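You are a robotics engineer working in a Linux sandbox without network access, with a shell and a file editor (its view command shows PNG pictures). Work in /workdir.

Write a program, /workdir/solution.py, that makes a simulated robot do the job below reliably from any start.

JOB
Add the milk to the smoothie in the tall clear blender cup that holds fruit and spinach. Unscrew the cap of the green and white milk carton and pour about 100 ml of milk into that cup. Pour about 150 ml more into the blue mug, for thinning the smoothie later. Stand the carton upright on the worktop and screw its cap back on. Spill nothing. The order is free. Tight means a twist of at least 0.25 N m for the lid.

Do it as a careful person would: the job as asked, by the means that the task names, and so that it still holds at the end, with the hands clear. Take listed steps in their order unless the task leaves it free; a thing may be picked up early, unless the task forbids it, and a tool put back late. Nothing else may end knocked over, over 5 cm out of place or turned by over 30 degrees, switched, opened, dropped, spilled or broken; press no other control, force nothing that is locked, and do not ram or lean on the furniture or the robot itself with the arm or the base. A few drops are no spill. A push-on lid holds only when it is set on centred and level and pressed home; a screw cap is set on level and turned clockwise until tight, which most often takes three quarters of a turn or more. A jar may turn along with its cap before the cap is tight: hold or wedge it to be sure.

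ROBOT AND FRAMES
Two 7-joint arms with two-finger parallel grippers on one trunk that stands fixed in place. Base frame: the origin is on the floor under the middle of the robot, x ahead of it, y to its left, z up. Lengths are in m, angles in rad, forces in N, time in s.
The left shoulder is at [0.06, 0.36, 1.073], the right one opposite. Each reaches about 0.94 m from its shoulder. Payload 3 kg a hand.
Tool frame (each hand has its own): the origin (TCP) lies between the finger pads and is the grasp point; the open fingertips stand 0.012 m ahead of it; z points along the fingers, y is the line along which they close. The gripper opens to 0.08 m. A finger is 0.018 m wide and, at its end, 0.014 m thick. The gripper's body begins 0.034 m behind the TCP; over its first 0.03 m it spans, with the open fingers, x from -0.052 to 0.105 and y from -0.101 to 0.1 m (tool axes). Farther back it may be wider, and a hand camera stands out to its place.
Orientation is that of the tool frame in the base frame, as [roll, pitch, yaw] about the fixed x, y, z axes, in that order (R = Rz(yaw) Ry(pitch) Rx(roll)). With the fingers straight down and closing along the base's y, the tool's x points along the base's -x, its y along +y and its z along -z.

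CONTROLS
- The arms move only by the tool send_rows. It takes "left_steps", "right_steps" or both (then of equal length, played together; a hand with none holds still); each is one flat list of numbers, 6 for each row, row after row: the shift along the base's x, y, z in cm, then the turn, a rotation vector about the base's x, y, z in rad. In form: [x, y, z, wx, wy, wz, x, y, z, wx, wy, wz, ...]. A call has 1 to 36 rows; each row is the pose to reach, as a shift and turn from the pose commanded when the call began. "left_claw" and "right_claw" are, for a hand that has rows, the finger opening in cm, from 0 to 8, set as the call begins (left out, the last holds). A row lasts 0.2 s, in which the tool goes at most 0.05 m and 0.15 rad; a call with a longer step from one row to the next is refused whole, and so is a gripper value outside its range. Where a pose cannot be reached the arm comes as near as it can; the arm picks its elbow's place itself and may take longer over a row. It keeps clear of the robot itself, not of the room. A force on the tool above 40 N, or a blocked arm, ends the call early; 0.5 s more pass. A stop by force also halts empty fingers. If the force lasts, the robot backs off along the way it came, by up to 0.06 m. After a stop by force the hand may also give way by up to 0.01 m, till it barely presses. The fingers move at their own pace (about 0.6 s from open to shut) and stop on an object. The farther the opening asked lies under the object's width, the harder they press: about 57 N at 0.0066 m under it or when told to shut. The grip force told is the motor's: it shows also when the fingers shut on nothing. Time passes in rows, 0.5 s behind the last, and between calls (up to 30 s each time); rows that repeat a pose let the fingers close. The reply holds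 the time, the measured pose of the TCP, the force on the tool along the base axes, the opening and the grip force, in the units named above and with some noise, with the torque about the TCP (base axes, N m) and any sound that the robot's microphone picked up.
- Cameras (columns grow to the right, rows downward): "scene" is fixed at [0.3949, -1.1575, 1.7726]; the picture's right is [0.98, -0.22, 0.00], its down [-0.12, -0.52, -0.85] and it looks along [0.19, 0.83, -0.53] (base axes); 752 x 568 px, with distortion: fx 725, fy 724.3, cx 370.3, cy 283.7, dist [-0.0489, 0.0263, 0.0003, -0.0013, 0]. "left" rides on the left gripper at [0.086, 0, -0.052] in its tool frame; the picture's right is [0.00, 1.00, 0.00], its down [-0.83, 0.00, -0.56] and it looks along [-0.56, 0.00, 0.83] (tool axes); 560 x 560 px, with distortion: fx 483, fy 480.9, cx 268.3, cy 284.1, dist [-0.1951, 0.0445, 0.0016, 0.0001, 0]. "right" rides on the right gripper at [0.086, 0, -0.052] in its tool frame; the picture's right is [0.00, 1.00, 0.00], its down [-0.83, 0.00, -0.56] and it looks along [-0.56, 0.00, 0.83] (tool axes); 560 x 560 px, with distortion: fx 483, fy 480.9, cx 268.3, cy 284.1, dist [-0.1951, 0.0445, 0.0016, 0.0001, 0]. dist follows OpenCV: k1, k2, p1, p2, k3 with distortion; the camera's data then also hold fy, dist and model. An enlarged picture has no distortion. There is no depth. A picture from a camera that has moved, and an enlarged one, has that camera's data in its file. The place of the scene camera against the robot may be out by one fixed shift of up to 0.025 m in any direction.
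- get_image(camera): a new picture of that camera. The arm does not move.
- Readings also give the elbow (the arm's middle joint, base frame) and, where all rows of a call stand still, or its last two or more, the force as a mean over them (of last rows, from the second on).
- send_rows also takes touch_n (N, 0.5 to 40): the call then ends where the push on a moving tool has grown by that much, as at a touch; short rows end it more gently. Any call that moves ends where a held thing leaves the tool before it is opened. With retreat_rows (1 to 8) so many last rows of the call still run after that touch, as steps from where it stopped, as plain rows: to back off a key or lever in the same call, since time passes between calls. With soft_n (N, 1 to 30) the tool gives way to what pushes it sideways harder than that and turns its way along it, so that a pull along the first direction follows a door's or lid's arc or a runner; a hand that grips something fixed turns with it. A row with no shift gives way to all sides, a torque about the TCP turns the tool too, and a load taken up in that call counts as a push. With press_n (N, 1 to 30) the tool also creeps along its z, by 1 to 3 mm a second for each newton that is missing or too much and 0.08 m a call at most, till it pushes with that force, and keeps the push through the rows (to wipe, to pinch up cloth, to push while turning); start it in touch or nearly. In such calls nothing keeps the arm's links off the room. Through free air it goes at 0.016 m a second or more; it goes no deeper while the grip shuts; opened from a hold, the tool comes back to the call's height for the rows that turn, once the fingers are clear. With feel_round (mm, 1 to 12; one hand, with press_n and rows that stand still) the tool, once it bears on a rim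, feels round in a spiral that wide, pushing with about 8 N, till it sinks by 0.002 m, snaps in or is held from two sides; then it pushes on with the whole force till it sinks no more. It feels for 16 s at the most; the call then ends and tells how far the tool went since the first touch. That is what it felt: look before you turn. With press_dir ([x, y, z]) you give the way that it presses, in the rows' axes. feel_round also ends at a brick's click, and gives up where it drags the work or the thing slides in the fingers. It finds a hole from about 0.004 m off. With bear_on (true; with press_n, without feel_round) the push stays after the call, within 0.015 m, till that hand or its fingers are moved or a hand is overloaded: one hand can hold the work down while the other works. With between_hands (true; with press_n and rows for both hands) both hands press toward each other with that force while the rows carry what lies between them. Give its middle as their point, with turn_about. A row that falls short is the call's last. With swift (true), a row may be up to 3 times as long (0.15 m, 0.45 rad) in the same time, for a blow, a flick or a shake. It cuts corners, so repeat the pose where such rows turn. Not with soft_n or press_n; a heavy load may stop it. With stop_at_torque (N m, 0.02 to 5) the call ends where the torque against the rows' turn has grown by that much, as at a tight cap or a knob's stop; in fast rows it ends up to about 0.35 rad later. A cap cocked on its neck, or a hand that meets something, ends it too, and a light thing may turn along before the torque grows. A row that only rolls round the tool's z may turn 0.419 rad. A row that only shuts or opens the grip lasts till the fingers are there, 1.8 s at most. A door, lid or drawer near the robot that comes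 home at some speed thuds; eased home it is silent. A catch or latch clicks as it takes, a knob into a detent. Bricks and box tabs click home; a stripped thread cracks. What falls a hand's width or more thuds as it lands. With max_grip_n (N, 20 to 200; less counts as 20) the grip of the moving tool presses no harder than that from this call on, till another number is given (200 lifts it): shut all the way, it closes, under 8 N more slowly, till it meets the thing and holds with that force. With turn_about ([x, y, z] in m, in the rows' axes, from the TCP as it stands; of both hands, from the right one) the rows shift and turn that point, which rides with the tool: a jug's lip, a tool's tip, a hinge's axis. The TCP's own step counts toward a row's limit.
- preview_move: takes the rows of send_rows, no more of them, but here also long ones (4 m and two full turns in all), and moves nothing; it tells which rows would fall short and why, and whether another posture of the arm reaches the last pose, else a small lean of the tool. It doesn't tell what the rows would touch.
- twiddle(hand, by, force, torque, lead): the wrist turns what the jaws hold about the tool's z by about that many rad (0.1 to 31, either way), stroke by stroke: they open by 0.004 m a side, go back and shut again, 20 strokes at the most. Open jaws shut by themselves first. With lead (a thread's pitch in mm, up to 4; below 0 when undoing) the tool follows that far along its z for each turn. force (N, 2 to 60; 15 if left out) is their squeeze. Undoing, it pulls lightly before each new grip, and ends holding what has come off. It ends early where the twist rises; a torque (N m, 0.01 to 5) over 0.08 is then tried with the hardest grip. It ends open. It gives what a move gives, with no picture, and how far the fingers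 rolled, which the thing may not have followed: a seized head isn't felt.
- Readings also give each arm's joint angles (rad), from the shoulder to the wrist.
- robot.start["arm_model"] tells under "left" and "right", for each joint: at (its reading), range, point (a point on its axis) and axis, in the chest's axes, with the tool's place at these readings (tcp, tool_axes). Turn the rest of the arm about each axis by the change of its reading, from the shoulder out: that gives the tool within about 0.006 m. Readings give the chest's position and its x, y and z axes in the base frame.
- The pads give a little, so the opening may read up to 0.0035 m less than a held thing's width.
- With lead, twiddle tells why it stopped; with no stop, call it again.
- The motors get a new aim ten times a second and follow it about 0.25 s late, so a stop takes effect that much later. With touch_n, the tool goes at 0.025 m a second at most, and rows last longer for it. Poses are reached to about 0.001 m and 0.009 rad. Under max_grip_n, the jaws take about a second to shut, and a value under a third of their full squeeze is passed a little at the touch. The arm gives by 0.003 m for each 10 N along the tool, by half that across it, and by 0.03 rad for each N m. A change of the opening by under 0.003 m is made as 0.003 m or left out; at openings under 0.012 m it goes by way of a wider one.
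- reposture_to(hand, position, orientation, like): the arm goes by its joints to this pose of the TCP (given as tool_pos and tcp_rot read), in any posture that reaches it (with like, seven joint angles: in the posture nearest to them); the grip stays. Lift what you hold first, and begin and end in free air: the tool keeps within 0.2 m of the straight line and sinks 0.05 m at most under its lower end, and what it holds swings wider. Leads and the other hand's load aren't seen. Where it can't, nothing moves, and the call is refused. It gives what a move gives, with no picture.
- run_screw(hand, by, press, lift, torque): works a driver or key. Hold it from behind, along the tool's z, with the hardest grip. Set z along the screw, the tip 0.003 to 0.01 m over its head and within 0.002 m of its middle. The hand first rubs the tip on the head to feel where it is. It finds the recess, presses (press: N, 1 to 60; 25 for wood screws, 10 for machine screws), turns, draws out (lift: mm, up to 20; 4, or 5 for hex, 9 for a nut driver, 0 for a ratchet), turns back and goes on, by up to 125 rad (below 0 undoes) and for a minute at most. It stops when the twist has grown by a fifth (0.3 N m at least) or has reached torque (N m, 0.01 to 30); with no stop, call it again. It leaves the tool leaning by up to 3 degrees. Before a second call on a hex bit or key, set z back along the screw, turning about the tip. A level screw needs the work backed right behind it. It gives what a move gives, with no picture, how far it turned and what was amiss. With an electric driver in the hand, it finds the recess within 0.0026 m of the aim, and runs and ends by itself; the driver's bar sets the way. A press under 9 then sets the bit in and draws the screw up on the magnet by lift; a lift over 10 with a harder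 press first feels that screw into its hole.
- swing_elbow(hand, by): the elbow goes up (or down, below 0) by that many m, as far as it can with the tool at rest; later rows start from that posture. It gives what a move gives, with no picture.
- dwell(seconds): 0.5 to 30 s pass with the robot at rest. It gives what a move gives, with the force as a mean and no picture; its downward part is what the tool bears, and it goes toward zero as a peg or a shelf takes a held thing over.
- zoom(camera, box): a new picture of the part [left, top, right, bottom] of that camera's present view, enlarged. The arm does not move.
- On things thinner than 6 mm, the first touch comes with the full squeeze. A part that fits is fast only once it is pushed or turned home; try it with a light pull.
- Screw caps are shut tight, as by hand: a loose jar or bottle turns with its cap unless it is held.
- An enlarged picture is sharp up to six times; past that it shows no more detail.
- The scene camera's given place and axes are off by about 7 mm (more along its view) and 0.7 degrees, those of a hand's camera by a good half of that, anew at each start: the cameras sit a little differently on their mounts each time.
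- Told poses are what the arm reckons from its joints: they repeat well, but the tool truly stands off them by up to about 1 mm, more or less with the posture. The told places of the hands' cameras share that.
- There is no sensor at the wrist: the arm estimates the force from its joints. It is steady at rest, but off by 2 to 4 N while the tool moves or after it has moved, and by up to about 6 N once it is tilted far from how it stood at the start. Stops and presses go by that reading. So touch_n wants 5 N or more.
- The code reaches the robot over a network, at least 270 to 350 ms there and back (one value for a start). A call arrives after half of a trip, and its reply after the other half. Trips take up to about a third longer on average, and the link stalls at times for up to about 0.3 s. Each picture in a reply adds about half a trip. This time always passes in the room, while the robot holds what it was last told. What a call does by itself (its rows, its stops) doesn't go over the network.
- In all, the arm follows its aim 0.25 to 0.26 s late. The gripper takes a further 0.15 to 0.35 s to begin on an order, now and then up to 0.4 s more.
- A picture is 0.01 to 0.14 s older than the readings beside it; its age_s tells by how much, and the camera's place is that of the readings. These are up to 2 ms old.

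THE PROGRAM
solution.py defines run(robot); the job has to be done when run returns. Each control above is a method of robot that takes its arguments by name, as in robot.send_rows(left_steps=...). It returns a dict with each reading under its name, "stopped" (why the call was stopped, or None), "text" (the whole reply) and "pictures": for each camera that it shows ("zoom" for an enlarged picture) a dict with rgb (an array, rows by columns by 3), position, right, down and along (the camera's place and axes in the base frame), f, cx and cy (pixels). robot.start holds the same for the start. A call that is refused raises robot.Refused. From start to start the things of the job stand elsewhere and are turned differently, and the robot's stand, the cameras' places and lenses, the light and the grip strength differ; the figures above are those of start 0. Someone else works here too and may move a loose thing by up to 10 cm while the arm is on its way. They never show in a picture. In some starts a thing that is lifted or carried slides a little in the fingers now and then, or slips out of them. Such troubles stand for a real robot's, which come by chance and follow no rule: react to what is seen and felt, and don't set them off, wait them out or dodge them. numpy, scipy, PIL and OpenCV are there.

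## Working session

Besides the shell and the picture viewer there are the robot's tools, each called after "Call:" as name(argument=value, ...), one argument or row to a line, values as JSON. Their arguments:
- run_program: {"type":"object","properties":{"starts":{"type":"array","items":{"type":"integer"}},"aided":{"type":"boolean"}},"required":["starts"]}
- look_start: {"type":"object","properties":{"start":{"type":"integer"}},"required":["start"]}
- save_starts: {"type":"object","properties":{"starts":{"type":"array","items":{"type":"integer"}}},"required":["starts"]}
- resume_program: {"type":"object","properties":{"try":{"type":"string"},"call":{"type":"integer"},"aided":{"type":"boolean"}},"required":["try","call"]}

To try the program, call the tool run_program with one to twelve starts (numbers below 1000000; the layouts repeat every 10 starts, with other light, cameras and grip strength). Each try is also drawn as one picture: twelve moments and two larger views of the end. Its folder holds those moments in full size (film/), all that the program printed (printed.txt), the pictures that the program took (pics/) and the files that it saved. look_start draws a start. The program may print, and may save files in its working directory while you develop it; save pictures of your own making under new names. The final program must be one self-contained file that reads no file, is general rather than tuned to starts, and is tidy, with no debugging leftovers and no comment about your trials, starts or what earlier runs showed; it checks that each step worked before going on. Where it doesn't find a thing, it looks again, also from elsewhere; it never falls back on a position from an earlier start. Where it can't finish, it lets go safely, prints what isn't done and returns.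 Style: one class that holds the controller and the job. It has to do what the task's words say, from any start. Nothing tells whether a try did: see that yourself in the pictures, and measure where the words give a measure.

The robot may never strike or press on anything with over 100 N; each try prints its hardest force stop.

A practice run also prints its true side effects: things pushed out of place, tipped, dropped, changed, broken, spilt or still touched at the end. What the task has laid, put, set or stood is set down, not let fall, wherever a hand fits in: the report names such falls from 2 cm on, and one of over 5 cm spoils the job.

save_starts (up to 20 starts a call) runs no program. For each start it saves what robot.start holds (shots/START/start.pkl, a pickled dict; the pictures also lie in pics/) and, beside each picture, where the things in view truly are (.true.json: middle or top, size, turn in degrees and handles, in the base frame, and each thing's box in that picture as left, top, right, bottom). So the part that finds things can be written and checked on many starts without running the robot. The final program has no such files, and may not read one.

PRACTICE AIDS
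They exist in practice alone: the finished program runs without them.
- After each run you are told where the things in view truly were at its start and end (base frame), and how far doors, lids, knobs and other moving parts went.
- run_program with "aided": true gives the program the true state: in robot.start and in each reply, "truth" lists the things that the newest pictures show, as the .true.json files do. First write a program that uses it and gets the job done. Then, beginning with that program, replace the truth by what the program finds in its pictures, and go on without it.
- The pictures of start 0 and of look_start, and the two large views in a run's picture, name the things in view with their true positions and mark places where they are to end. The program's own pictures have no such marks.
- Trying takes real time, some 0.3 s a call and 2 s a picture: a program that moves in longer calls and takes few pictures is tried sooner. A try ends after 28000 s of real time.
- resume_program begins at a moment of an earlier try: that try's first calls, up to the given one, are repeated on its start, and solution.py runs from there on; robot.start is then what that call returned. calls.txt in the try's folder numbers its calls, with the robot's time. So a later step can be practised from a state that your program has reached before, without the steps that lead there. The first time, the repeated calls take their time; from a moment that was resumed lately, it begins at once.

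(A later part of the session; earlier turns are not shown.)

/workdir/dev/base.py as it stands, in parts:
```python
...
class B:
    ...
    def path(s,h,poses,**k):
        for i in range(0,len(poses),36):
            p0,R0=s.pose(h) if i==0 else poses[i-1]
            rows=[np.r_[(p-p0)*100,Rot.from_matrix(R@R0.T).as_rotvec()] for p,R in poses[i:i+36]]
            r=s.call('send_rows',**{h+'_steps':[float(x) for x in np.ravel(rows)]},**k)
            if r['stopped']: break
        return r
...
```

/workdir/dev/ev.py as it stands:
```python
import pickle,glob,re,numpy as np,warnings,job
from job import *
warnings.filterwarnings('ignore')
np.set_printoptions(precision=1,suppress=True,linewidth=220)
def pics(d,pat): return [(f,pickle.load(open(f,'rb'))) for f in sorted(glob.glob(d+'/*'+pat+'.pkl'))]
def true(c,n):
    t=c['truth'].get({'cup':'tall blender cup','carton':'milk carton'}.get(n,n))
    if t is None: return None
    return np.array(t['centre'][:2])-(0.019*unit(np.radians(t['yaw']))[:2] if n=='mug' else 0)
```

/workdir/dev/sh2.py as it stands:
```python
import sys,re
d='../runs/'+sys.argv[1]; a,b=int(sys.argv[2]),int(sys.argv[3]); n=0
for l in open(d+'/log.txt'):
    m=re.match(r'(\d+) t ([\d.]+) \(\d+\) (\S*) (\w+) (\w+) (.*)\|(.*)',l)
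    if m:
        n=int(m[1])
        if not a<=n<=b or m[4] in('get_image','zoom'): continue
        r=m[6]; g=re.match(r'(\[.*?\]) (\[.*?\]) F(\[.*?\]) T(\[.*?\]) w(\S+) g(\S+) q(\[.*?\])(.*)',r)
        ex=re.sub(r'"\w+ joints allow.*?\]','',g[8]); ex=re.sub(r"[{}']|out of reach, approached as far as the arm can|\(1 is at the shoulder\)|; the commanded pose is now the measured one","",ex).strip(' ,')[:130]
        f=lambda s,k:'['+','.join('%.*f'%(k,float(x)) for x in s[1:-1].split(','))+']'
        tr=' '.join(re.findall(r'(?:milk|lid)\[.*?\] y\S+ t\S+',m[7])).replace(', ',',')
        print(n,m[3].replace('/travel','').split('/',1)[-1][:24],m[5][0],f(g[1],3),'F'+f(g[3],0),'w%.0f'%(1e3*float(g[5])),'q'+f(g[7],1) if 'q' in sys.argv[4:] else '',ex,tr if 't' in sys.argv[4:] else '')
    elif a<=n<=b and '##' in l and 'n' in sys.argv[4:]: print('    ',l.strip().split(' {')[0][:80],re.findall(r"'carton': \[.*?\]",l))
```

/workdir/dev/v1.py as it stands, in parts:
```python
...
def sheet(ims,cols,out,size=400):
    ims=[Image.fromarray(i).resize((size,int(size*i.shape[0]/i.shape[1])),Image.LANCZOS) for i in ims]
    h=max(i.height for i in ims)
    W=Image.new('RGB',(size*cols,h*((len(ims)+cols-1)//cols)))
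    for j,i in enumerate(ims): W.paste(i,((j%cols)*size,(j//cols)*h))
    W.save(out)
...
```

```bash
cd /workdir/dev; python3 sh2.py 008_start43 0 400 t n | grep -v "tip \|read ->" | cut -c1-200 | head -120
```

```text
1 go_to_lookout l [0.391,0.250,1.430] F[1,1,-1] w80   milk[0.679,-0.092,1.016] y26.0 t0 lid[0.679,-0.092,1.131] y26.0 t0
     ## scan['left', ['mug', 'cup']] -> [] []
3 go_to_lookout l [0.390,0.250,1.430] F[1,1,0] w80   milk[0.679,-0.092,1.016] y26.0 t0 lid[0.679,-0.092,1.131] y26.0 t0
4 go_to_lookout r [0.390,-0.270,1.429] F[1,0,1] w80   milk[0.679,-0.092,1.016] y26.0 t0
     ## scan['right', ['carton']] -> [] ["'carton': [0.69, -0.0912]"]
6 sight_carton r [0.690,-0.091,1.221] F[-1,1,-1] w80   milk[0.679,-0.092,1.016] y26.0 t0 lid[0.679,-0.092,1.131] y26.0 t0
8 sight_carton r [0.678,-0.086,1.220] F[0,1,-1] w80   milk[0.679,-0.092,1.016] y26.0 t0 lid[0.679,-0.092,1.131] y26.0 t0
10 sight_carton r [0.686,-0.093,1.168] F[-1,-0,0] w80   milk[0.679,-0.092,1.016] y26.0 t0 lid[0.679,-0.092,1.131] y26.0 t0
     ## sight_carton['right'] -> True ["'carton': [0.6791, -0.0927]"]
12 carry_by_top r [0.679,-0.093,1.162] F[1,0,2] w80   milk[0.679,-0.092,1.016] y26.0 t0 lid[0.679,-0.092,1.131] y26.0 t0
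     ## glance['right'] -> 0.0002507052429828402 ["'carton': [0.6793, -0.0925]"]
14 take_carton/carry_by_top r [0.679,-0.092,1.107] F[0,-1,0] w80   milk[0.679,-0.092,1.016] y26.0 t0 lid[0.679,-0.092,1.131] y26.0 t0
15 carry_by_top/set_claw r [0.680,-0.092,1.107] F[0,0,1] w66   milk[0.679,-0.092,1.016] y26.0 t0 lid[0.679,-0.092,1.131] y26.0 t0
     ## scan['left', ['mug', 'cup']] -> [] ["'carton': [0.6793, -0.0925]"]
     ## choose_spot[] -> None ["'carton': [0.6793, -0.0925]"]
17 carry_by_top/carry r [0.678,-0.091,1.130] F[0,1,-7] w66   milk[0.678,-0.091,1.035] y26.0 t0 lid[0.678,-0.091,1.15] y26.0 t0
18 carry_by_top/carry r [0.569,-0.081,1.129] F[0,0,-7] w66   milk[0.568,-0.081,1.035] y0.0 t0 lid[0.568,-0.08,1.149] y0.0 t0
19 carry_by_top/lower_carto r [0.569,-0.081,1.111] F[1,0,-5] w66  stopped: "stopped in row 13 (right hand): the force on the tool changed by as much as was asked; the commanded pose now lies on th mil
     ## lower_carton[] -> 0.0032000000000000917 ["'carton': [0.6793, -0.0925]"]
20 carry_by_top/set_claw r [0.569,-0.081,1.111] F[0,-0,-1] w80   milk[0.568,-0.081,1.016] y0.0 t0 lid[0.568,-0.081,1.131] y0.0 t0
21 carry_by_top r [0.569,-0.081,1.180] F[1,-1,-2] w80   milk[0.568,-0.081,1.016] y0.0 t0 lid[0.568,-0.081,1.131] y0.0 t0
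22 take_carton r [0.567,-0.294,1.191] F[1,0,1] w80   milk[0.568,-0.081,1.016] y0.0 t0 lid[0.568,-0.081,1.131] y0.0 t0
23 take_carton r [0.568,-0.170,1.025] F[4,-1,-2] w80   milk[0.568,-0.081,1.016] y0.0 t0 lid[0.568,-0.081,1.131] y0.0 t0
24 sight_carton l [0.567,-0.081,1.220] F[-2,0,2] w80   milk[0.568,-0.081,1.016] y0.0 t0 lid[0.568,-0.081,1.131] y0.0 t0
26 sight_carton l [0.571,-0.086,1.220] F[-1,1,1] w80   milk[0.568,-0.081,1.016] y0.0 t0 lid[0.568,-0.081,1.131] y0.0 t0
28 sight_carton l [0.574,-0.079,1.168] F[-0,0,2] w80   milk[0.568,-0.081,1.016] y0.0 t0 lid[0.568,-0.081,1.131] y0.0 t0
     ## sight_carton['left'] -> True ["'carton': [0.5689, -0.0816]"]
30 close_from_side r [0.570,-0.141,1.025] F[1,-0,-3] w80   milk[0.568,-0.081,1.016] y0.0 t0 lid[0.568,-0.081,1.131] y0.0 t0
     ## glance['left'] -> 8.942935912554697e-05 ["'carton': [0.5688, -0.0815]"]
32 hold_from_side/close_fro r [0.568,-0.087,1.025] F[4,-0,-2] w80   milk[0.568,-0.081,1.016] y0.0 t0 lid[0.568,-0.081,1.131] y0.0 t0
33 close_from_side/set_claw r [0.569,-0.087,1.025] F[5,-0,-2] w67   milk[0.569,-0.081,1.017] y1.0 t0 lid[0.568,-0.081,1.131] y1.0 t0
     ## glance['left'] -> 0.00029436827337083285 ["'carton': [0.5691, -0.0815]"]
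35 unscrew l [0.570,-0.082,1.161] F[-0,2,1] w45   milk[0.569,-0.081,1.017] y1.0 t0 lid[0.569,-0.081,1.131] y1.0 t0
36 unscrew l [0.569,-0.081,1.138] F[-1,1,1] w45   milk[0.569,-0.081,1.017] y1.0 t0 lid[0.568,-0.081,1.131] y1.0 t0
37 unscrew l [0.568,-0.081,1.148] F[-2,-1,-2] w26  stopped: it has come off its thread and is still held, fingers rolled: -7.33, strokes: 3 milk[0.568,-0.081,1.016] y1.0 t0 lid[0.568,-0.081,1.14] y60.
38 unscrew l [0.568,-0.081,1.177] F[-0,0,0] w26   milk[0.568,-0.081,1.016] y1.0 t0 lid[0.568,-0.081,1.17] y60.0 t0
39 move_watcher l [0.573,-0.082,1.195] F[-1,1,1] w26   milk[0.568,-0.081,1.016] y1.0 t0 lid[0.574,-0.081,1.188] y1.0 t0
     ## held_cap[] -> [-0.005  0.     0.014 -0.031] ["'carton': [0.5691, -0.0815]"]
42 move_watcher l [0.659,0.079,1.221] F[-2,0,-0] w26   milk[0.568,-0.081,1.017] y1.0 t0 lid[0.661,0.078,1.212] y-25.0 t14
     ## measure_vessel['cup'] -> 0.00535112811220355 ["'carton': [0.5691, -0.0815]"]
     ## choose_pour['cup'] -> 1.4311699866353502 ["'carton': [0.5691, -0.0815]"]
45 move_watcher l [0.759,0.180,1.096] F[-0,1,-2] w26   milk[0.568,-0.081,1.016] y1.0 t0 lid[0.761,0.176,1.089] y-75.0 t37
     ## drift['cup'] -> 0.0067082039324993705 ["'carton': [0.5691, -0.0815]"]
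47 serve/carry r [0.569,-0.087,1.046] F[3,1,-11] w67   milk[0.569,-0.081,1.038] y1.0 t0 lid[0.761,0.176,1.089] y-75.0 t37
48 serve/carry r [0.705,-0.010,1.100] F[3,0,-9] w67   milk[0.699,-0.003,1.094] y-8.0 t48 lid[0.761,0.176,1.089] y-75.0 t37
     ## drift['cup'] -> 0.00948683298050514 ["'carton': [0.5691, -0.0815]"]
     ## seen 6.722222222222227 -> 1 []
     ## seen 6.722222222222227 -> 1 []
     ## seen 6.111111111111115 -> 2 []
     ## seen 6.722222222222227 -> 2 []
     ## seen 6.722222222222227 -> 2 []
     ## seen 6.111111111111115 -> 2 []
     ## seen 6.722222222222227 -> 3 []
     ## seen 203.50000000000023 -> 8 []
     ## seen 203.50000000000023 -> 23 []
     ## seen 203.50000000000023 -> 54 []
     ## seen 204.87500000000023 -> 87 []
     ## seen 204.87500000000023 -> 126 []
76 serve/carry r [0.705,-0.010,1.100] F[3,-1,-8] w67   milk[0.699,-0.003,1.094] y-8.0 t48 lid[0.761,0.176,1.089] y-75.0 t37
77 stand_carton/carry r [0.569,-0.088,1.047] F[3,3,-8] w67   milk[0.568,-0.082,1.039] y1.0 t0 lid[0.761,0.176,1.089] y-75.0 t37
78 stand_carton/lower_carto r [0.570,-0.087,1.025] F[3,0,-7] w67  stopped: "stopped in row 13 (right hand): the force on the tool changed by as much as was asked; the commanded pose now lies on th mil
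     ## lower_carton[] -> 0.0 ["'carton': [0.5691, -0.0815]"]
79 move_watcher l [0.573,-0.081,1.195] F[-0,1,2] w26   milk[0.568,-0.082,1.017] y1.0 t0 lid[0.572,-0.081,1.186] y0.0 t0
     ## glance['left'] -> 0.0006954665002785856 ["'carton': [0.5688, -0.0821]"]
     ## choose_pour['mug'] -> 1.4311699866353502 ["'carton': [0.5688, -0.0821]"]
81 move_watcher l [0.599,0.188,1.226] F[1,-3,0] w26   milk[0.568,-0.082,1.017] y1.0 t0 lid[0.6,0.188,1.217] y-95.0 t1
     ## measure_vessel['mug'] -> 0.0027621533744218783 ["'carton': [0.5688, -0.0821]"]
     ## drift['mug'] -> 0.0027621533744218783 ["'carton': [0.5688, -0.0821]"]
84 serve/carry r [0.569,-0.087,1.046] F[4,0,-11] w67   milk[0.569,-0.081,1.038] y0.0 t0 lid[0.6,0.188,1.217] y-95.0 t1
85 serve/carry r [0.483,0.051,1.027] F[3,0,-9] w67   milk[0.477,0.058,1.021] y-9.0 t48 lid[0.6,0.188,1.217] y-95.0 t1
     ## measure_vessel['mug'] -> 0.00013808711085802763 ["'carton': [0.5688, -0.0821]"]
     ## drift['mug'] -> 0.00013808711085802763 ["'carton': [0.5688, -0.0821]"]
118 serve/carry r [0.484,0.052,1.027] F[2,2,-8] w67   milk[0.478,0.059,1.021] y-8.0 t48 lid[0.6,0.188,1.217] y-95.0 t1
119 stand_carton/carry r [0.569,-0.087,1.046] F[3,2,-9] w67   milk[0.568,-0.081,1.038] y1.0 t0 lid[0.6,0.188,1.217] y-95.0 t1
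120 stand_carton/lower_carto r [0.568,-0.087,1.025] F[2,0,-6] w67  stopped: "stopped in row 12 (right hand): the force on the tool changed by as much as was asked; the commanded pose now lies on th mi
     ## lower_carton[] -> 9.999999999998899e-05 ["'carton': [0.5688, -0.0821]"]
121 move_watcher l [0.573,-0.082,1.195] F[-1,1,1] w26   milk[0.568,-0.081,1.017] y1.0 t0 lid[0.573,-0.081,1.186] y0.0 t0
     ## glance['left'] -> 0.0006812015619877277 ["'carton': [0.5694, -0.082]"]
     ## held_cap[] -> [-0.004  0.     0.015 -0.037] ["'carton': [0.5694, -0.082]"]
125 set_cap_on l [0.570,-0.082,1.152] F[-0,0,2] w26   milk[0.568,-0.081,1.017] y1.0 t0 lid[0.57,-0.082,1.143] y0.0 t0
126 screw_on/set_cap_on l [0.570,-0.083,1.147] F[0,1,4] w26   milk[0.568,-0.081,1.017] y1.0 t0 lid[0.57,-0.082,1.138] y0.0 t0
127 screw_on l [0.570,-0.083,1.142] F[-1,-0,-1] w40  stopped: the twist at the wrist rose to the torque asked for, fingers rolled: 8.727, strokes: 5 milk[0.568,-0.081,1.017] y1.0 t1 lid[0.57,-0.082,1.
128 screw_on l [0.570,-0.081,1.172] F[1,1,-0] w40   milk[0.568,-0.081,1.017] y1.0 t1 lid[0.57,-0.082,1.131] y-145.0 t1
129 screw_on l [0.569,-0.082,1.169] F[-1,1,1] w40   milk[0.568,-0.081,1.017] y1.0 t1 lid[0.57,-0.082,1.131] y-145.0 t1
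131 release_from_side/set_cl r [0.569,-0.087,1.026] F[2,2,-2] w80   milk[0.567,-0.081,1.016] y1.0 t0 lid[0.567,-0.081,1.131] y-145.0 t0
132 release_from_side r [0.569,-0.173,1.024] F[3,1,-4] w80   milk[0.567,-0.081,1.016] y1.0 t0 lid[0.567,-0.081,1.131] y-145.0 t0
133 go_to_lookout l [0.390,0.250,1.429] F[-0,0,1] w40   milk[0.567,-0.081,1.016] y1.0 t0 lid[0.567,-0.081,1.131] y-145.0 t0
134 withdraw r [0.568,-0.300,1.201] F[0,1,-1] w80   milk[0.567,-0.081,1.016] y1.0 t0 lid[0.567,-0.081,1.131] y-145.0 t0
135 move_watcher l [0.569,-0.082,1.207] F[-1,0,1] w40   milk[0.567,-0.081,1.016] y1.0 t0 lid[0.567,-0.081,1.131] y-145.0 t0
136 carry l [0.570,-0.082,1.157] F[-1,1,1] w80   milk[0.567,-0.081,1.016] y1.0 t0 lid[0.567,-0.081,1.131] y-145.0 t0
137 carry l [0.570,-0.082,1.107] F[-2,-1,1] w80   milk[0.567,-0.081,1.016] y1.0 t0 lid[0.567,-0.081,1.131] y-145.0 t0
138 carry/set_claw l [0.569,-0.082,1.107] F[-1,-1,0] w66   milk[0.567,-0.082,1.016] y1.0 t0 lid[0.567,-0.082,1.131] y-145.0 t0
139 carry l [0.609,0.171,1.246] F[-0,0,-5] w66   milk[0.606,0.171,1.155] y2.0 t0 lid[0.606,0.171,1.27] y-144.0 t0
140 carry l [0.770,0.405,1.145] F[-2,3,-5] w66   milk[0.768,0.406,1.054] y4.0 t1 lid[0.767,0.405,1.169] y-143.0 t1
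141 carry l [0.770,0.406,1.125] F[-0,1,-1] w66   milk[0.766,0.406,1.035] y4.0 t0 lid[0.767,0.406,1.149] y-143.0 t0
142 carry/set_claw l [0.770,0.406,1.125] F[0,2,1] w80   milk[0.766,0.406,1.034] y4.0 t0 lid[0.766,0.406,1.149] y-143.0 t0
143 carry l [0.770,0.405,1.184] F[0,2,0] w80   milk[0.766,0.406,1.034] y4.0 t0 lid[0.766,0.406,1.149] y-143.0 t0
144 move_watcher l [0.629,0.259,1.201] F[0,2,2] w80   milk[0.766,0.406,1.034] y4.0 t0 lid[0.766,0.406,1.149] y-143.0 t0
147 move_watcher l [0.770,0.405,1.223] F[0,3,1] w80   milk[0.766,0.406,1.034] y4.0 t0 lid[0.766,0.406,1.149] y-143.0 t0
148 carry l [0.769,0.404,1.177] F[-0,1,3] w80   milk[0.766,0.406,1.034] y4.0 t0 lid[0.766,0.406,1.149] y-143.0 t0
149 carry l [0.770,0.405,1.125] F[-1,-1,1] w80   milk[0.766,0.406,1.034] y4.0 t0 lid[0.766,0.406,1.149] y-143.0 t0
150 carry/set_claw l [0.770,0.405,1.125] F[-1,-0,2] w66   milk[0.766,0.405,1.034] y4.0 t0 lid[0.766,0.405,1.149] y-143.0 t0
151 carry l [0.719,0.419,1.162] F[-1,-0,-1] w0  stopped: stopped in row 6 (left hand): the held thing left the tool, , stopped in row 6 (left hand): the held thing left the tool milk[0.752,0.405,1.034
152 carry l [0.653,0.456,1.144] F[-2,-0,1] w0   milk[0.752,0.405,1.034] y4.0 t0 lid[0.752,0.405,1.149] y-143.0 t0
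153 carry l [0.586,0.493,1.124] F[1,-1,1] w0   milk[0.752,0.405,1.034] y4.0 t0 lid[0.752,0.405,1.149] y-143.0 t0
154 carry l [0.546,0.512,1.113] F[1,-4,2] w0  stopped: "stopped in row 22 (left hand): the force on the tool changed by as much as was asked; the commanded pose now lies on the milk[0.752,0.405,1.034]
155 carry/set_claw l [0.546,0.513,1.113] F[0,0,2] w80   milk[0.752,0.405,1.034] y4.0 t0 lid[0.752,0.405,1.149] y-143.0 t0
156 carry l [0.547,0.512,1.172] F[-2,-5,-4] w80   milk[0.752,0.405,1.034] y4.0 t0 lid[0.752,0.405,1.149] y-143.0 t0
157 go_to_lookout l [0.389,0.251,1.431] F[-1,1,2] w80   milk[0.752,0.405,1.034] y4.0 t0
158 move_watcher l [0.569,0.032,1.084] F[-1,-1,2] w80   milk[0.752,0.405,1.034] y4.0 t0
159 carry l [0.568,0.033,1.034] F[1,-0,1] w34   milk[0.752,0.405,1.034] y4.0 t0
160 carry l [0.569,0.032,0.984] F[0,0,3] w34   milk[0.752,0.405,1.034] y4.0 t0
161 carry/set_claw l [0.568,0.032,0.985] F[-0,-1,5] w4   milk[0.752,0.405,1.034] y4.0 t0
162 carry l [0.773,0.368,1.021] F[-3,0,-3] w4   milk[0.795,0.5,1.036] y15.0 t12 lid[0.795,0.524,1.148] y-131.0 t12
163 carry l [0.772,0.367,1.003] F[-0,-3,4] w4   milk[0.795,0.502,1.035] y17.0 t12 lid[0.795,0.525,1.148] y-130.0 t12
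164 carry/set_claw l [0.772,0.367,1.003] F[0,-1,1] w34   milk[0.795,0.502,1.035] y18.0 t11 lid[0.795,0.524,1.148] y-128.0 t11
165 carry l [0.772,0.368,1.061] F[-0,0,0] w34   milk[0.795,0.495,1.036] y19.0 t8 lid[0.795,0.51,1.149] y-128.0 t8
166 move_watcher l [0.628,0.258,1.201] F[-2,1,1] w34   milk[0.795,0.486,1.035] y18.0 t3 lid[0.795,0.492,1.149] y-128.0 t3
169 move_watcher l [0.773,0.368,1.104] F[-2,2,4] w34   milk[0.795,0.486,1.035] y18.0 t3 lid[0.795,0.492,1.149] y-128.0 t3
170 carry l [0.776,0.368,1.094] F[0,-1,6] w34  stopped: stopped in row 2 (left hand): the force on the tool passed its limit at 40 N (the readings are from after the stop), , st milk[0.795,0.481,1.034
```

```bash
cd /workdir/dev; ls ../runs/008_start43 | head -80; cat v1.py | head -40
```

```text
002_search_scan_left.pkl
005_search_scan_right.pkl
007_carry_by_top_sight_carton_right.pkl
009_carry_by_top_sight_carton_right.pkl
011_carry_by_top_sight_carton_right.pkl
013_carry_by_top_glance_right.pkl
016_carry_by_top_scan_left.pkl
025_hold_from_side_sight_carton_left.pkl
027_hold_from_side_sight_carton_left.pkl
029_hold_from_side_sight_carton_left.pkl
031_close_from_side_glance_left.pkl
034_close_from_side_glance_left.pkl
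040_go_held_cap_left.pkl
041_go_held_cap_zoom.pkl
043_watch_measure_vessel_left.pkl
044_watch_measure_vessel_zoom.pkl
046_watch_drift_left.pkl
049_serve_drift_left.pkl
050_serve_meter_left.pkl
051_serve_meter_zoom.pkl
053_serve_meter_zoom.pkl
055_serve_meter_zoom.pkl
057_serve_meter_zoom.pkl
059_serve_meter_zoom.pkl
061_serve_meter_zoom.pkl
063_serve_meter_zoom.pkl
065_serve_meter_zoom.pkl
067_serve_meter_zoom.pkl
069_serve_meter_zoom.pkl
071_serve_meter_zoom.pkl
073_serve_meter_zoom.pkl
075_serve_meter_zoom.pkl
080_stand_carton_glance_left.pkl
082_drift_measure_vessel_left.pkl
083_drift_measure_vessel_zoom.pkl
086_drift_measure_vessel_left.pkl
087_drift_measure_vessel_zoom.pkl
088_serve_meter_left.pkl
089_serve_meter_zoom.pkl
091_serve_meter_zoom.pkl
093_serve_meter_zoom.pkl
095_serve_meter_zoom.pkl
097_serve_meter_zoom.pkl
099_serve_meter_zoom.pkl
101_serve_meter_zoom.pkl
103_serve_meter_zoom.pkl
105_serve_meter_zoom.pkl
107_serve_meter_zoom.pkl
109_serve_meter_zoom.pkl
111_serve_meter_zoom.pkl
113_serve_meter_zoom.pkl
115_serve_meter_zoom.pkl
117_serve_meter_zoom.pkl
122_stand_carton_glance_left.pkl
123_set_cap_on_held_cap_left.pkl
124_set_cap_on_held_cap_zoom.pkl
130_go_screw_on_left.pkl
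145_weigh_left.pkl
146_weigh_zoom.pkl
167_weigh_left.pkl
168_weigh_zoom.pkl
calls.txt
film
film.png
log.txt
pics
printed.txt
scale_carton.png
scale_mug.png
solution.py
tips.pk
from ev import *
from PIL import Image
import sys
def sheet(ims,cols,out,size=400):
    ims=[Image.fromarray(i).resize((size,int(size*i.shape[0]/i.shape[1])),Image.LANCZOS) for i in ims]
    h=max(i.height for i in ims)
    W=Image.new('RGB',(size*cols,h*((len(ims)+cols-1)//cols)))
    for j,i in enumerate(ims): W.paste(i,((j%cols)*size,(j//cols)*h))
    W.save(out)
if __name__=='__main__':
    a=[];b=[]
    for s in range(30,40):
        P=pics('../runs/007_start%d'%s,'serve_meter_left')
        a.append(P[0][1]['rgb']); b.append(P[1][1]['rgb'])
    sheet(a,5,'/tmp/cup.png',390); sheet(b,5,'/tmp/mug.png',390)
```

View /workdir/start0/pics/000_scene.png

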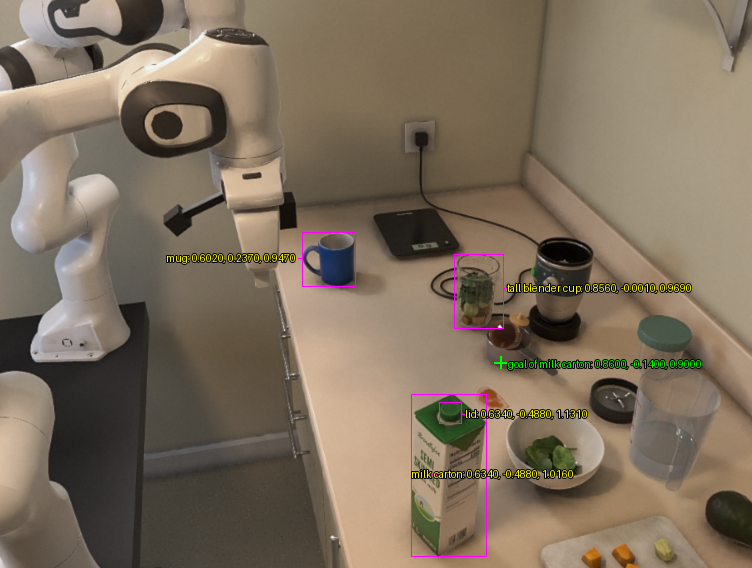

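```bash
cd /workdir/dev; cat ev.py | head -30; cat > /tmp/a.py <<'E'
import sys; sys.path.insert(0,'/workdir/dev')
from v1 import *
a=[];b=[]
for s in (40,42,43,44,47):
    P=pics('../runs/008_start%d'%s,'serve_meter_left')
    a.append(P[0][1]['rgb']); b.append(P[1][1]['rgb'])
sheet(a+b,5,'/tmp/s.png',390)
E
python3 /tmp/a.py
```

```text
import pickle,glob,re,numpy as np,warnings,job
from job import *
warnings.filterwarnings('ignore')
np.set_printoptions(precision=1,suppress=True,linewidth=220)
def pics(d,pat): return [(f,pickle.load(open(f,'rb'))) for f in sorted(glob.glob(d+'/*'+pat+'.pkl'))]
def true(c,n):
    t=c['truth'].get({'cup':'tall blender cup','carton':'milk carton'}.get(n,n))
    if t is None: return None
    return np.array(t['centre'][:2])-(0.019*unit(np.radians(t['yaw']))[:2] if n=='mug' else 0)
```

View /tmp/s.png

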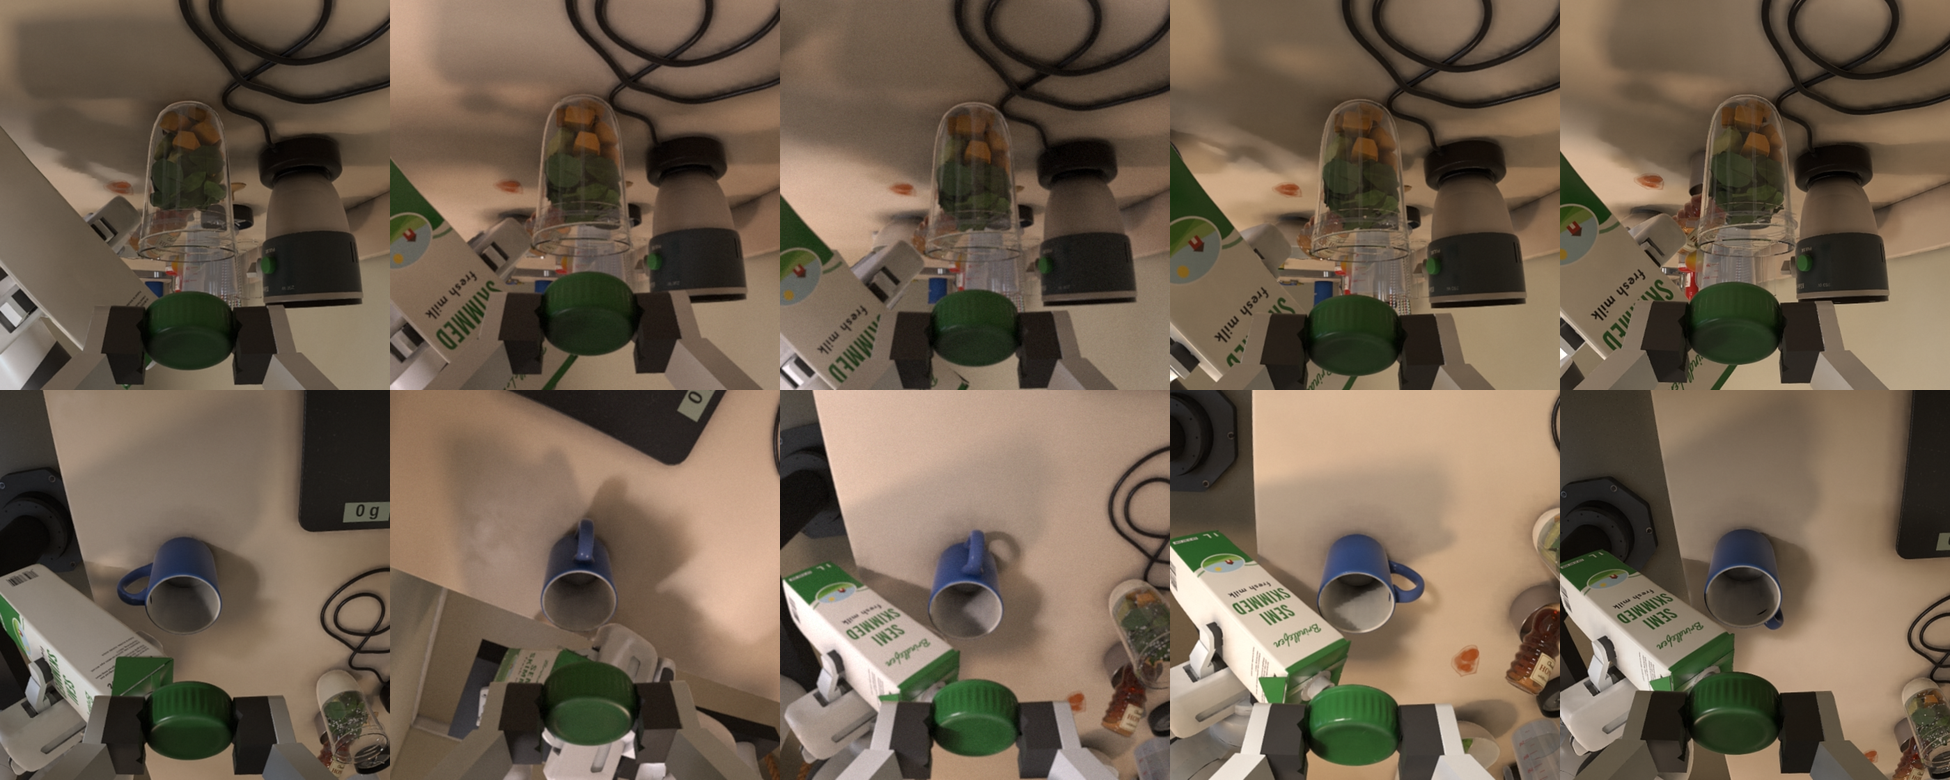

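```bash
cd /workdir/dev; cat slides.py; for r in 007_start30 008_start41 008_start45 009_start58 010_start60; do echo == $r; python3 sh2.py $r 14 40 t | grep -i "carry\|lower" | sed 's/stopped: "stopped in row/row/; s/the force on the tool changed.*lies on th//' | cut -c1-210 | head -9; done
```

```text
import re,sys,numpy as np,glob,warnings
warnings.filterwarnings('ignore')
from scipy.spatial.transform import Rotation as Rot
def parse(d):
    out=[]
    for l in open(d+'/log.txt'):
        m=re.match(r'(\d+) t ([\d.]+) \(\d+\) (\S*) (\w+) (\w+) (\[.*?\]) (\[.*?\]) F(\[.*?\]) T(\[.*?\]) w(\S+) g(\S+)',l)
        if not m: continue
        T={a:(np.array(eval(b)),float(c),float(e)) for a,b,c,e in re.findall(r'(milk|lid|mug|tall)(\[.*?\]) y(\S+) t(\S+)',l.split('|')[-1])}
        out.append(dict(n=int(m[1]),t=float(m[2]),where=m[3],ctl=m[4],h=m[5],p=np.array(eval(m[6])),R=Rot.from_euler('xyz',eval(m[7])).as_matrix(),w=float(m[10]),g=float(m[11]),T=T,l=l))
    return out
if __name__=='__main__':
  for d in sorted(glob.glob('../runs/%s*'%sys.argv[1])):
    s=''; prev={}; last={}
    for c in parse(d):
        if c['where'].startswith('weigh') or '/weigh' in c['where']: prev={}; last={}; continue
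        for k in('mug','tall'):
            if k in c['T']:
                if k in last and np.linalg.norm(last[k]-c['T'][k][0])>0.003: s+='\n   %d t%.0f %s MOVED %s %s'%(c['n'],c['t'],c['where'].split('/')[0],k,np.round(1e3*(c['T'][k][0]-last[k])))
                last[k]=c['T'][k][0]
        k='milk' if c['w']>0.05 else 'lid'
        if c['g']>10 and c['w']>0.015 and k in c['T']:
            rel=(c['T'][k][0]-c['p'])@c['R']*1e3; up=np.degrees(np.arccos(np.clip(abs(c['R'][2]).max() if 0 else 1,-1,1)))
            if c['h'] in prev and np.linalg.norm(rel-prev[c['h']])>2.5: s+='\n   %d t%.0f %s %s %s slid %s tilt %s w%s'%(c['n'],c['t'],c['where'].split('/')[0],c['h'],k,np.round(rel-prev[c['h']]),c['T'][k][2],c['w'])
            prev[c['h']]=rel
        else: prev.pop(c['h'],None)
        if 'milk' in c['T']:
            if 'milk' in last and not any(h in prev for h in prev if h=='right') and c['g']<10 and np.linalg.norm(last['milk']-c['T']['milk'][0])>0.008: s+='\n   %d t%.0f %s carton moved %s'%(c['n'],c['t'],c['where'].split('/')[0],np.round(1e3*(c['T']['milk'][0]-last['milk'])))
            last['milk']=c['T']['milk'][0]
        pass
    if s: print(d[-8:],s.replace('array',''))
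== 007_start30
18 lower_carton/<genexpr> r [0.568,0.000,1.126] F[1,2,-5] w66  row 5 (right hand): e milk[0.564,-0.007,1.018] y-89.0 t4 lid[0.564,0.002,1.132] y-89.0 t4
19 carry_by_top/set_claw r [0.568,-0.001,1.126] F[2,-0,1] w80   milk[0.565,-0.01,1.017] y-89.0 t2 lid[0.565,-0.006,1.132] y-89.0 t2
== 008_start41
14 take_carton/carry_by_top r [0.691,-0.009,1.108] F[-1,1,-1] w80   milk[0.691,-0.01,1.016] y-154.0 t0 lid[0.691,-0.01,1.131] y-154.0 t0
15 carry_by_top/set_claw r [0.692,-0.009,1.107] F[-0,1,-1] w66   milk[0.691,-0.01,1.017] y-154.0 t0 lid[0.691,-0.01,1.131] y-154.0 t0
17 carry_by_top/carry r [0.692,-0.009,1.134] F[0,-1,0] w26  stopped: stopped in row 4 (right hand): the held thing left the tool, , stopped in row 4 (right hand): the held thing left the too milk[0.691,-0.01,1.
18 carry_by_top/set_claw r [0.692,-0.009,1.132] F[1,0,-2] w80   milk[0.691,-0.011,1.016] y-154.0 t0 lid[0.691,-0.011,1.131] y-154.0 t0
19 carry_by_top r [0.692,-0.008,1.202] F[0,1,-0] w80   milk[0.691,-0.011,1.016] y-154.0 t0 lid[0.691,-0.011,1.131] y-154.0 t0
29 carry_by_top r [0.691,-0.010,1.163] F[1,0,0] w80   milk[0.691,-0.011,1.016] y-154.0 t0 lid[0.691,-0.011,1.131] y-154.0 t0
31 take_carton/carry_by_top r [0.692,-0.010,1.106] F[2,2,-1] w80   milk[0.691,-0.011,1.016] y-154.0 t0 lid[0.691,-0.011,1.131] y-154.0 t0
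32 carry_by_top/set_claw r [0.692,-0.010,1.106] F[1,1,-1] w66   milk[0.691,-0.011,1.016] y-154.0 t0 lid[0.691,-0.011,1.131] y-154.0 t0
34 carry_by_top/carry r [0.693,-0.010,1.128] F[0,0,-10] w66   milk[0.692,-0.01,1.039] y-154.0 t0 lid[0.692,-0.01,1.153] y-154.0 t0
== 008_start45
14 take_carton/carry_by_top r [0.560,-0.295,1.108] F[-0,2,-1] w80   milk[0.56,-0.295,1.016] y-170.0 t0 lid[0.56,-0.295,1.131] y-170.0 t0
15 carry_by_top/set_claw r [0.560,-0.295,1.108] F[-1,1,-1] w65   milk[0.56,-0.295,1.016] y-170.0 t0 lid[0.56,-0.295,1.131] y-170.0 t0
17 carry_by_top/carry r [0.560,-0.295,1.127] F[-2,0,-2] w65   milk[0.558,-0.295,1.017] y-170.0 t0 lid[0.558,-0.295,1.132] y-170.0 t0
18 carry_by_top/carry r [0.565,0.000,1.132] F[0,0,-8] w65   milk[0.563,0.0,1.022] y180.0 t0 lid[0.563,0.0,1.136] y180.0 t0
19 carry_by_top/lower_carto r [0.566,0.001,1.127] F[1,0,-4] w65  row 7 (right hand): e milk[0.564,0.001,1.017] y-180.0 t0 lid[0.564,0.001,1.131] y-180.0 t0
20 carry_by_top/set_claw r [0.566,0.001,1.127] F[1,0,0] w80   milk[0.563,0.0,1.016] y-180.0 t0 lid[0.563,0.0,1.131] y-180.0 t0
21 carry_by_top r [0.566,0.000,1.196] F[0,2,-1] w80   milk[0.563,0.0,1.016] y-180.0 t0 lid[0.563,0.0,1.131] y-180.0 t0
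== 009_start58
14 take_carton/carry_by_top r [0.739,-0.186,1.107] F[-0,1,3] w80   milk[0.739,-0.186,1.016] y37.0 t0 lid[0.739,-0.186,1.131] y37.0 t0
15 carry_by_top/set_claw r [0.739,-0.186,1.107] F[-0,2,3] w64   milk[0.739,-0.187,1.016] y37.0 t0 lid[0.739,-0.187,1.131] y37.0 t0
17 carry_by_top/carry r [0.739,-0.186,1.128] F[-0,0,-7] w64   milk[0.738,-0.188,1.02] y37.0 t0 lid[0.739,-0.188,1.134] y37.0 t0
18 carry_by_top/carry r [0.679,-0.120,1.136] F[-1,-1,6] w40  stopped: stopped in row 6 (right hand): the held thing left the tool, , stopped in row 6 (right hand): the held thing left the too milk[0.693,-0.133,
19 carry_by_top/set_claw r [0.680,-0.121,1.133] F[0,-1,1] w80   milk[0.698,-0.143,1.016] y28.0 t0 lid[0.698,-0.142,1.131] y28.0 t0
20 carry_by_top r [0.680,-0.121,1.202] F[0,1,-0] w80   milk[0.698,-0.143,1.016] y28.0 t0 lid[0.698,-0.143,1.131] y28.0 t0
30 carry_by_top r [0.698,-0.143,1.161] F[1,-0,1] w80   milk[0.698,-0.143,1.016] y28.0 t0 lid[0.698,-0.143,1.131] y28.0 t0
32 take_carton/carry_by_top r [0.698,-0.144,1.108] F[-0,-0,1] w80   milk[0.698,-0.143,1.016] y28.0 t0 lid[0.698,-0.143,1.131] y28.0 t0
33 carry_by_top/set_claw r [0.698,-0.144,1.108] F[-0,-1,1] w64   milk[0.698,-0.144,1.016] y28.0 t0 lid[0.698,-0.144,1.131] y28.0 t0
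== 010_start60
14 take_carton/carry_by_top r [0.633,-0.488,1.107] F[0,-2,1] w80   milk[0.634,-0.488,1.016] y-69.0 t0 lid[0.634,-0.488,1.131] y-69.0 t0
15 carry_by_top/set_claw r [0.633,-0.488,1.107] F[-0,-1,1] w66   milk[0.634,-0.488,1.016] y-69.0 t0 lid[0.634,-0.488,1.131] y-69.0 t0
17 carry_by_top/carry r [0.634,-0.488,1.129] F[0,0,-1] w70  stopped: stopped in row 4 (right hand): the force on the tool passed its limit at 40 N (the readings are from after the stop), , s milk[0.634,-0.487,1
18 carry_by_top/set_claw r [0.634,-0.488,1.129] F[-0,-1,-1] w80  stops so far: 1, the hardest at 40 N milk[0.634,-0.486,1.016] y-69.0 t0 lid[0.634,-0.486,1.131] y-69.0 t0
19 carry_by_top r [0.634,-0.488,1.198] F[-0,-2,-2] w80  stops so far: 1, the hardest at 40 N milk[0.634,-0.486,1.016] y-69.0 t0 lid[0.634,-0.486,1.131] y-69.0 t0
29 carry_by_top r [0.633,-0.486,1.162] F[-1,-2,1] w80  stops so far: 1, the hardest at 40 N milk[0.634,-0.486,1.016] y-69.0 t0 lid[0.634,-0.486,1.131] y-69.0 t0
31 take_carton/carry_by_top r [0.633,-0.487,1.107] F[0,-1,0] w80  stops so far: 1, the hardest at 40 N milk[0.634,-0.486,1.016] y-69.0 t0 lid[0.634,-0.486,1.131] y-69.0 t0
32 carry_by_top/set_claw r [0.633,-0.487,1.107] F[0,-1,-0] w66  stops so far: 1, the hardest at 40 N milk[0.634,-0.486,1.017] y-69.0 t0 lid[0.634,-0.486,1.131] y-69.0 t0
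34 carry_by_top/carry r [0.633,-0.487,1.130] F[-1,-0,2] w66  stops so far: 1, the hardest at 40 N milk[0.633,-0.487,1.016] y-69.0 t0 lid[0.633,-0.487,1.131] y-69.0 t0
```

```bash
cd /workdir/dev; for r in ../runs/00[789]_* ../runs/010_*; do echo -n "$(basename $r) "; grep -h "## held_cap" $r/log.txt | sed 's/ {.*//; s/.*-> //' | tr '\n' ' '; echo; done; grep -h seat ../runs/010_*/printed.txt | head -20
```

```text
007_start30 
007_start31 
007_start32 
007_start33 
007_start34 
007_start35 
007_start36 
007_start37 
007_start38 
007_start39 
008_start40 [-0.004 -0.     0.011 -0.03 ] [-0.005 -0.001  0.011 -0.027] 
008_start41 [-0.004  0.001  0.014 -0.037] [-0.004  0.001  0.015 -0.055] [-0.003  0.001  0.011 -0.025] [-0.004  0.001  0.013 -0.05 ] 
008_start42 [-0.002  0.     0.013 -0.058] [-0.002 -0.     0.013 -0.067] 
008_start43 [-0.005  0.     0.014 -0.031] [-0.004  0.     0.015 -0.037] 
008_start44 [-0.001 -0.     0.012 -0.015] [-0.001 -0.     0.012 -0.015] 
008_start45 [-0.001  0.001  0.011 -0.048] 
008_start46 
008_start47 [-0.002 -0.001  0.011 -0.03 ] [-0.001 -0.     0.011 -0.032] 
008_start48 [-0.002  0.     0.013 -0.041] [-0.002  0.001  0.013 -0.037] 
008_start49 [-0.002 -0.001  0.012 -0.022] [-0.003 -0.001  0.013 -0.063] 
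009_start50 [-0.003  0.002  0.005 -0.02 ] 
009_start51 [-0.004  0.001  0.006 -0.032] 
009_start52 [-0.003 -0.001  0.003 -0.053] 
009_start53 [-0.005  0.001  0.005 -0.036] 
009_start55 [-0.003  0.     0.006 -0.046] 
009_start57 [-0.006 -0.001  0.005 -0.036] 
009_start58 [-0.001 -0.001  0.002 -0.028] 
009_start59 [-0.006  0.001  0.004 -0.012] 
010_start60 [-0.004 -0.001  0.004 -0.033] 
010_start62 [-0.003  0.002  0.004 -0.046] 
010_start63 [-0.004 -0.     0.004 -0.047] 
010_start64 [-0.001 -0.     0.004 -0.021] [-0.005  0.     0.005 -0.021] 
010_start65 [-0.003 -0.001  0.004 -0.066] [-0.005 -0.001  0.004 -0.08 ] 
010_start67 [-0.002  0.     0.003 -0.021] 
010_start69 [-0.004 -0.001  0.003 -0.026] [-0.004 -0.     0.003 -0.023] 
seat [-0.004 -0.001  0.004 -0.033]
seat [-0.003  0.002  0.004 -0.046]
seat [-0.004 -0.     0.004 -0.047]
seat [-0.001 -0.     0.004 -0.021]
seat [-0.005  0.     0.005 -0.021]
seat [-0.003 -0.001  0.004 -0.066]
seat [-0.005 -0.001  0.004 -0.08 ]
seat [-0.002  0.     0.003 -0.021]
seat [-0.004 -0.001  0.003 -0.026]
seat [-0.004 -0.     0.003 -0.023]
```

```bash
cd /workdir/dev; python3 sh2.py 008_start45 35 50 t | cut -c1-230; python3 slides.py 007_start30;  python3 sh2.py 007_start30 35 50 t | cut -c1-230; grep -n "^4[0-5] " ../runs/008_start45/log.txt | cut -c1-60
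```

```text
35 unscrew l [0.565,0.003,1.160] F[0,1,1] w45   milk[0.564,0.001,1.017] y-180.0 t0 lid[0.564,0.001,1.131] y-180.0 t0
36 unscrew l [0.565,0.002,1.138] F[2,0,1] w45   milk[0.564,0.001,1.017] y-180.0 t0 lid[0.564,0.001,1.131] y-180.0 t0
37 unscrew l [0.565,0.001,1.147] F[1,0,-0] w26  stopped: it has come off its thread and is still held, fingers rolled: -7.33, strokes: 3 milk[0.564,0.001,1.017] y-180.0 t0 lid[0.564,0.001,1.14] y-120.0 t0
38 unscrew l [0.564,0.001,1.178] F[2,-1,-1] w26   milk[0.564,0.001,1.017] y-180.0 t0 lid[0.564,0.001,1.17] y-120.0 t0
39 move_watcher l [0.569,0.003,1.195] F[-0,0,0] w26   milk[0.564,0.001,1.017] y-180.0 t0 lid[0.569,0.002,1.187] y-180.0 t0
42 move_watcher l [0.709,0.110,1.221] F[1,-1,-0] w26   milk[0.564,0.001,1.017] y-180.0 t0 lid[0.71,0.109,1.213] y159.0 t15
45 move_watcher l [0.810,0.230,1.098] F[-0,1,0] w26   milk[0.564,0.001,1.017] y-180.0 t0 lid[0.811,0.225,1.092] y105.0 t37
47 serve/carry r [0.564,-0.004,1.048] F[0,-0,-10] w66   milk[0.564,0.0,1.039] y-180.0 t0 lid[0.811,0.225,1.092] y105.0 t37
48 serve/carry r [0.756,0.041,1.083] F[-1,-2,-8] w66   milk[0.75,0.046,1.077] y172.0 t48 lid[0.811,0.225,1.092] y105.0 t37
_start30 
   16 t33 carry_by_top right milk slid [ 2. -7. 17.] tilt 6.0 w0.0664
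   50 t136 move_watcher left lid slid [7. 0. 0.] tilt 1.0 w0.0259
35 unscrew/<genexpr> l [0.564,-0.015,1.139] F[-1,-1,-0] w45   milk[0.565,-0.015,1.017] y-89.0 t0 lid[0.565,-0.015,1.131] y-89.0 t0
36 unscrew l [0.564,-0.015,1.147] F[-1,-2,-0] w26  stopped: it has come off its thread and is still held, fingers rolled: -7.33, strokes: 3 milk[0.564,-0.014,1.016] y-89.0 t0 lid[0.564,-0.014,1.139] y-30.0 t1
37 <genexpr> l [0.563,-0.015,1.187] F[-0,-0,-1] w26   milk[0.564,-0.014,1.016] y-89.0 t0 lid[0.564,-0.014,1.179] y-30.0 t1
38 <genexpr> l [0.564,-0.014,1.187] F[-1,-2,-2] w26   milk[0.564,-0.014,1.016] y-89.0 t0 lid[0.565,-0.014,1.179] y-72.0 t1
39 <genexpr> l [0.712,0.064,1.221] F[-1,-2,0] w26   milk[0.564,-0.014,1.016] y-89.0 t0 lid[0.714,0.064,1.214] y-97.0 t15
42 <genexpr> l [0.809,0.180,1.099] F[-0,-1,-1] w26   milk[0.564,-0.015,1.016] y-89.0 t0 lid[0.81,0.175,1.092] y-154.0 t37
44 <genexpr> r [0.564,-0.019,1.045] F[1,1,-8] w67   milk[0.564,-0.015,1.037] y-89.0 t0 lid[0.81,0.175,1.091] y-154.0 t37
45 <genexpr> r [0.756,-0.009,1.082] F[-3,3,-9] w67   milk[0.75,-0.004,1.076] y-98.0 t47 lid[0.81,0.175,1.091] y-154.0 t37
47 <genexpr> r [0.564,-0.020,1.045] F[0,3,-7] w67   milk[0.564,-0.016,1.035] y-89.0 t5 lid[0.81,0.175,1.091] y-154.0 t37
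48 <genexpr> r [0.565,-0.019,1.041] F[-2,3,-7] w67   milk[0.565,-0.015,1.031] y-89.0 t5 lid[0.81,0.175,1.091] y-154.0 t37
49 lower_carton/<genexpr> r [0.565,-0.019,1.028] F[-1,3,-4] w67  stopped: "stopped in row 10 (right hand): the force on the tool changed by as much as was asked; the commanded pose now lies on th milk[0.565,-0.015,1.018] y-89.0 t5
50 <genexpr> l [0.633,0.351,1.226] F[-0,-1,-0] w26   milk[0.565,-0.015,1.018] y-89.0 t5 lid[0.634,0.359,1.218] y-174.0 t1
50:40 t 106.5 (3) go/held_cap get_image left   | milk[0.564,
51:41 t 106.5 (4) go/held_cap zoom left   | milk[0.564, 0.00
53:42 t 109.6 (9) watch/move_watcher/travel send_rows left [
54:43 t 109.6 (3) serve/watch/measure_vessel get_image left 
55:44 t 109.6 (3) serve/watch/measure_vessel zoom left   | m
58:45 t 114.8 (14) watch/move_watcher/travel send_rows left 
```

```bash
cd /workdir/dev; grep -n "left the tool" ../runs/008_start45/log.txt | cut -c1-420 | head -3; python3 sh2.py 008_start45 70 90 t | cut -c1-200 | tail -8; grep "^4[5-9] " ../runs/007_start30/log.txt | cut -c1-260
```

```text
115:77 t 157.5 (8) hover/move_watcher/travel send_rows left [0.7009, 0.1682, 1.1894] [-3.048, 0.452, 2.265] F[0.7, 0.5, 1.0] T[0.05, -0.03, 0.04] w0.0 g40.5 q[0.07, 0.16, 0.15, 1.67, 0.38, 1.04, -0.83] {'stopped': 'stopped in row 10 (left hand): the held thing left the tool; the commanded pose is now the measured one', "left joints allow a turn about the tool's z of": [2.793, -2.793], 'heard': 'thud', 'stopped in row
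137:RuntimeError: the left hand was stopped on its way: stopped in row 10 (left hand): the held thing left the tool; the commanded pose is now the measured one
70 tip/tip r [0.739,0.061,1.074] F[-0,0,-7] w66   milk[0.731,0.066,1.072] y172.0 t82 lid[0.811,0.225,1.092] y105.0 t37
72 tip/tip r [0.741,0.052,1.065] F[2,-0,-7] w66   milk[0.733,0.057,1.061] y172.0 t70 lid[0.811,0.225,1.092] y105.0 t37
74 serve/carry r [0.755,0.040,1.082] F[0,-1,-10] w66   milk[0.749,0.045,1.076] y172.0 t48 lid[0.811,0.225,1.092] y105.0 t37
75 stand_carton/carry r [0.564,-0.003,1.048] F[1,0,-8] w66   milk[0.564,0.001,1.039] y-180.0 t0 lid[0.811,0.225,1.092] y105.0 t37
76 stand_carton/lower_carto r [0.565,-0.003,1.026] F[0,1,-5] w66  stopped: "stopped in row 13 (right hand): the force on the tool changed by as much as was asked; the commanded pose now lies on th mil
77 move_watcher l [0.701,0.168,1.189] F[1,0,1] w0  stopped: stopped in row 10 (left hand): the held thing left the tool, , heard: thud, stopped in row 10 (left hand): the held thing milk[0.564,0.001,1
45 t 123.2 (15) serve/travel/<genexpr> send_rows right [0.7557, -0.0092, 1.0818] [1.57, 0.74, 3.0] F[-2.6, 2.7, -9.0] T[-0.15, -0.61, -0.5] w0.0667 g42.2 q[0.44, 0.64, -0.25, 1.55, 1.91, 1.34, -1.35] {"right joints allow a turn about the tool's z of": [3.316, 
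46 t 123.2 (4) go/serve/meter get_image left   | milk[0.75, -0.004, 1.076] y-98.0 t47 lid[0.81, 0.175, 1.091] y-154.0 t37 mug[0.602, 0.237, 0.947] y173.0 t0 tall[0.856, -0.001, 0.969] y-75.0 t0
47 t 128.1 (16) serve/travel/<genexpr> send_rows right [0.5639, -0.0196, 1.0454] [1.289, 1.567, 2.875] F[0.0, 2.6, -7.3] T[-0.12, -0.25, -0.12] w0.0667 g42.7 q[0.5, 0.27, -0.23, 2.19, 1.82, 1.45, -2.45] {"right joints allow a turn about the tool's z of": [4.53
48 t 129.2 (3) serve/travel/<genexpr> send_rows right [0.5648, -0.0194, 1.0406] [1.321, 1.566, 2.906] F[-2.4, 2.7, -6.9] T[-0.21, -0.37, -0.29] w0.0667 g42.9 q[0.5, 0.28, -0.22, 2.18, 1.82, 1.45, -2.46] {"right joints allow a turn about the tool's z of": [4.53
49 t 132.1 (10) f/lower_carton/<genexpr> send_rows right [0.5651, -0.0194, 1.0284] [2.855, 1.569, -1.843] F[-0.7, 3.0, -3.8] T[-0.14, -0.31, -0.06] w0.0667 g42.7 q[0.54, 0.31, -0.27, 2.18, 1.83, 1.47, -2.48] {'stopped': "stopped in row 10 (right hand): the for
```

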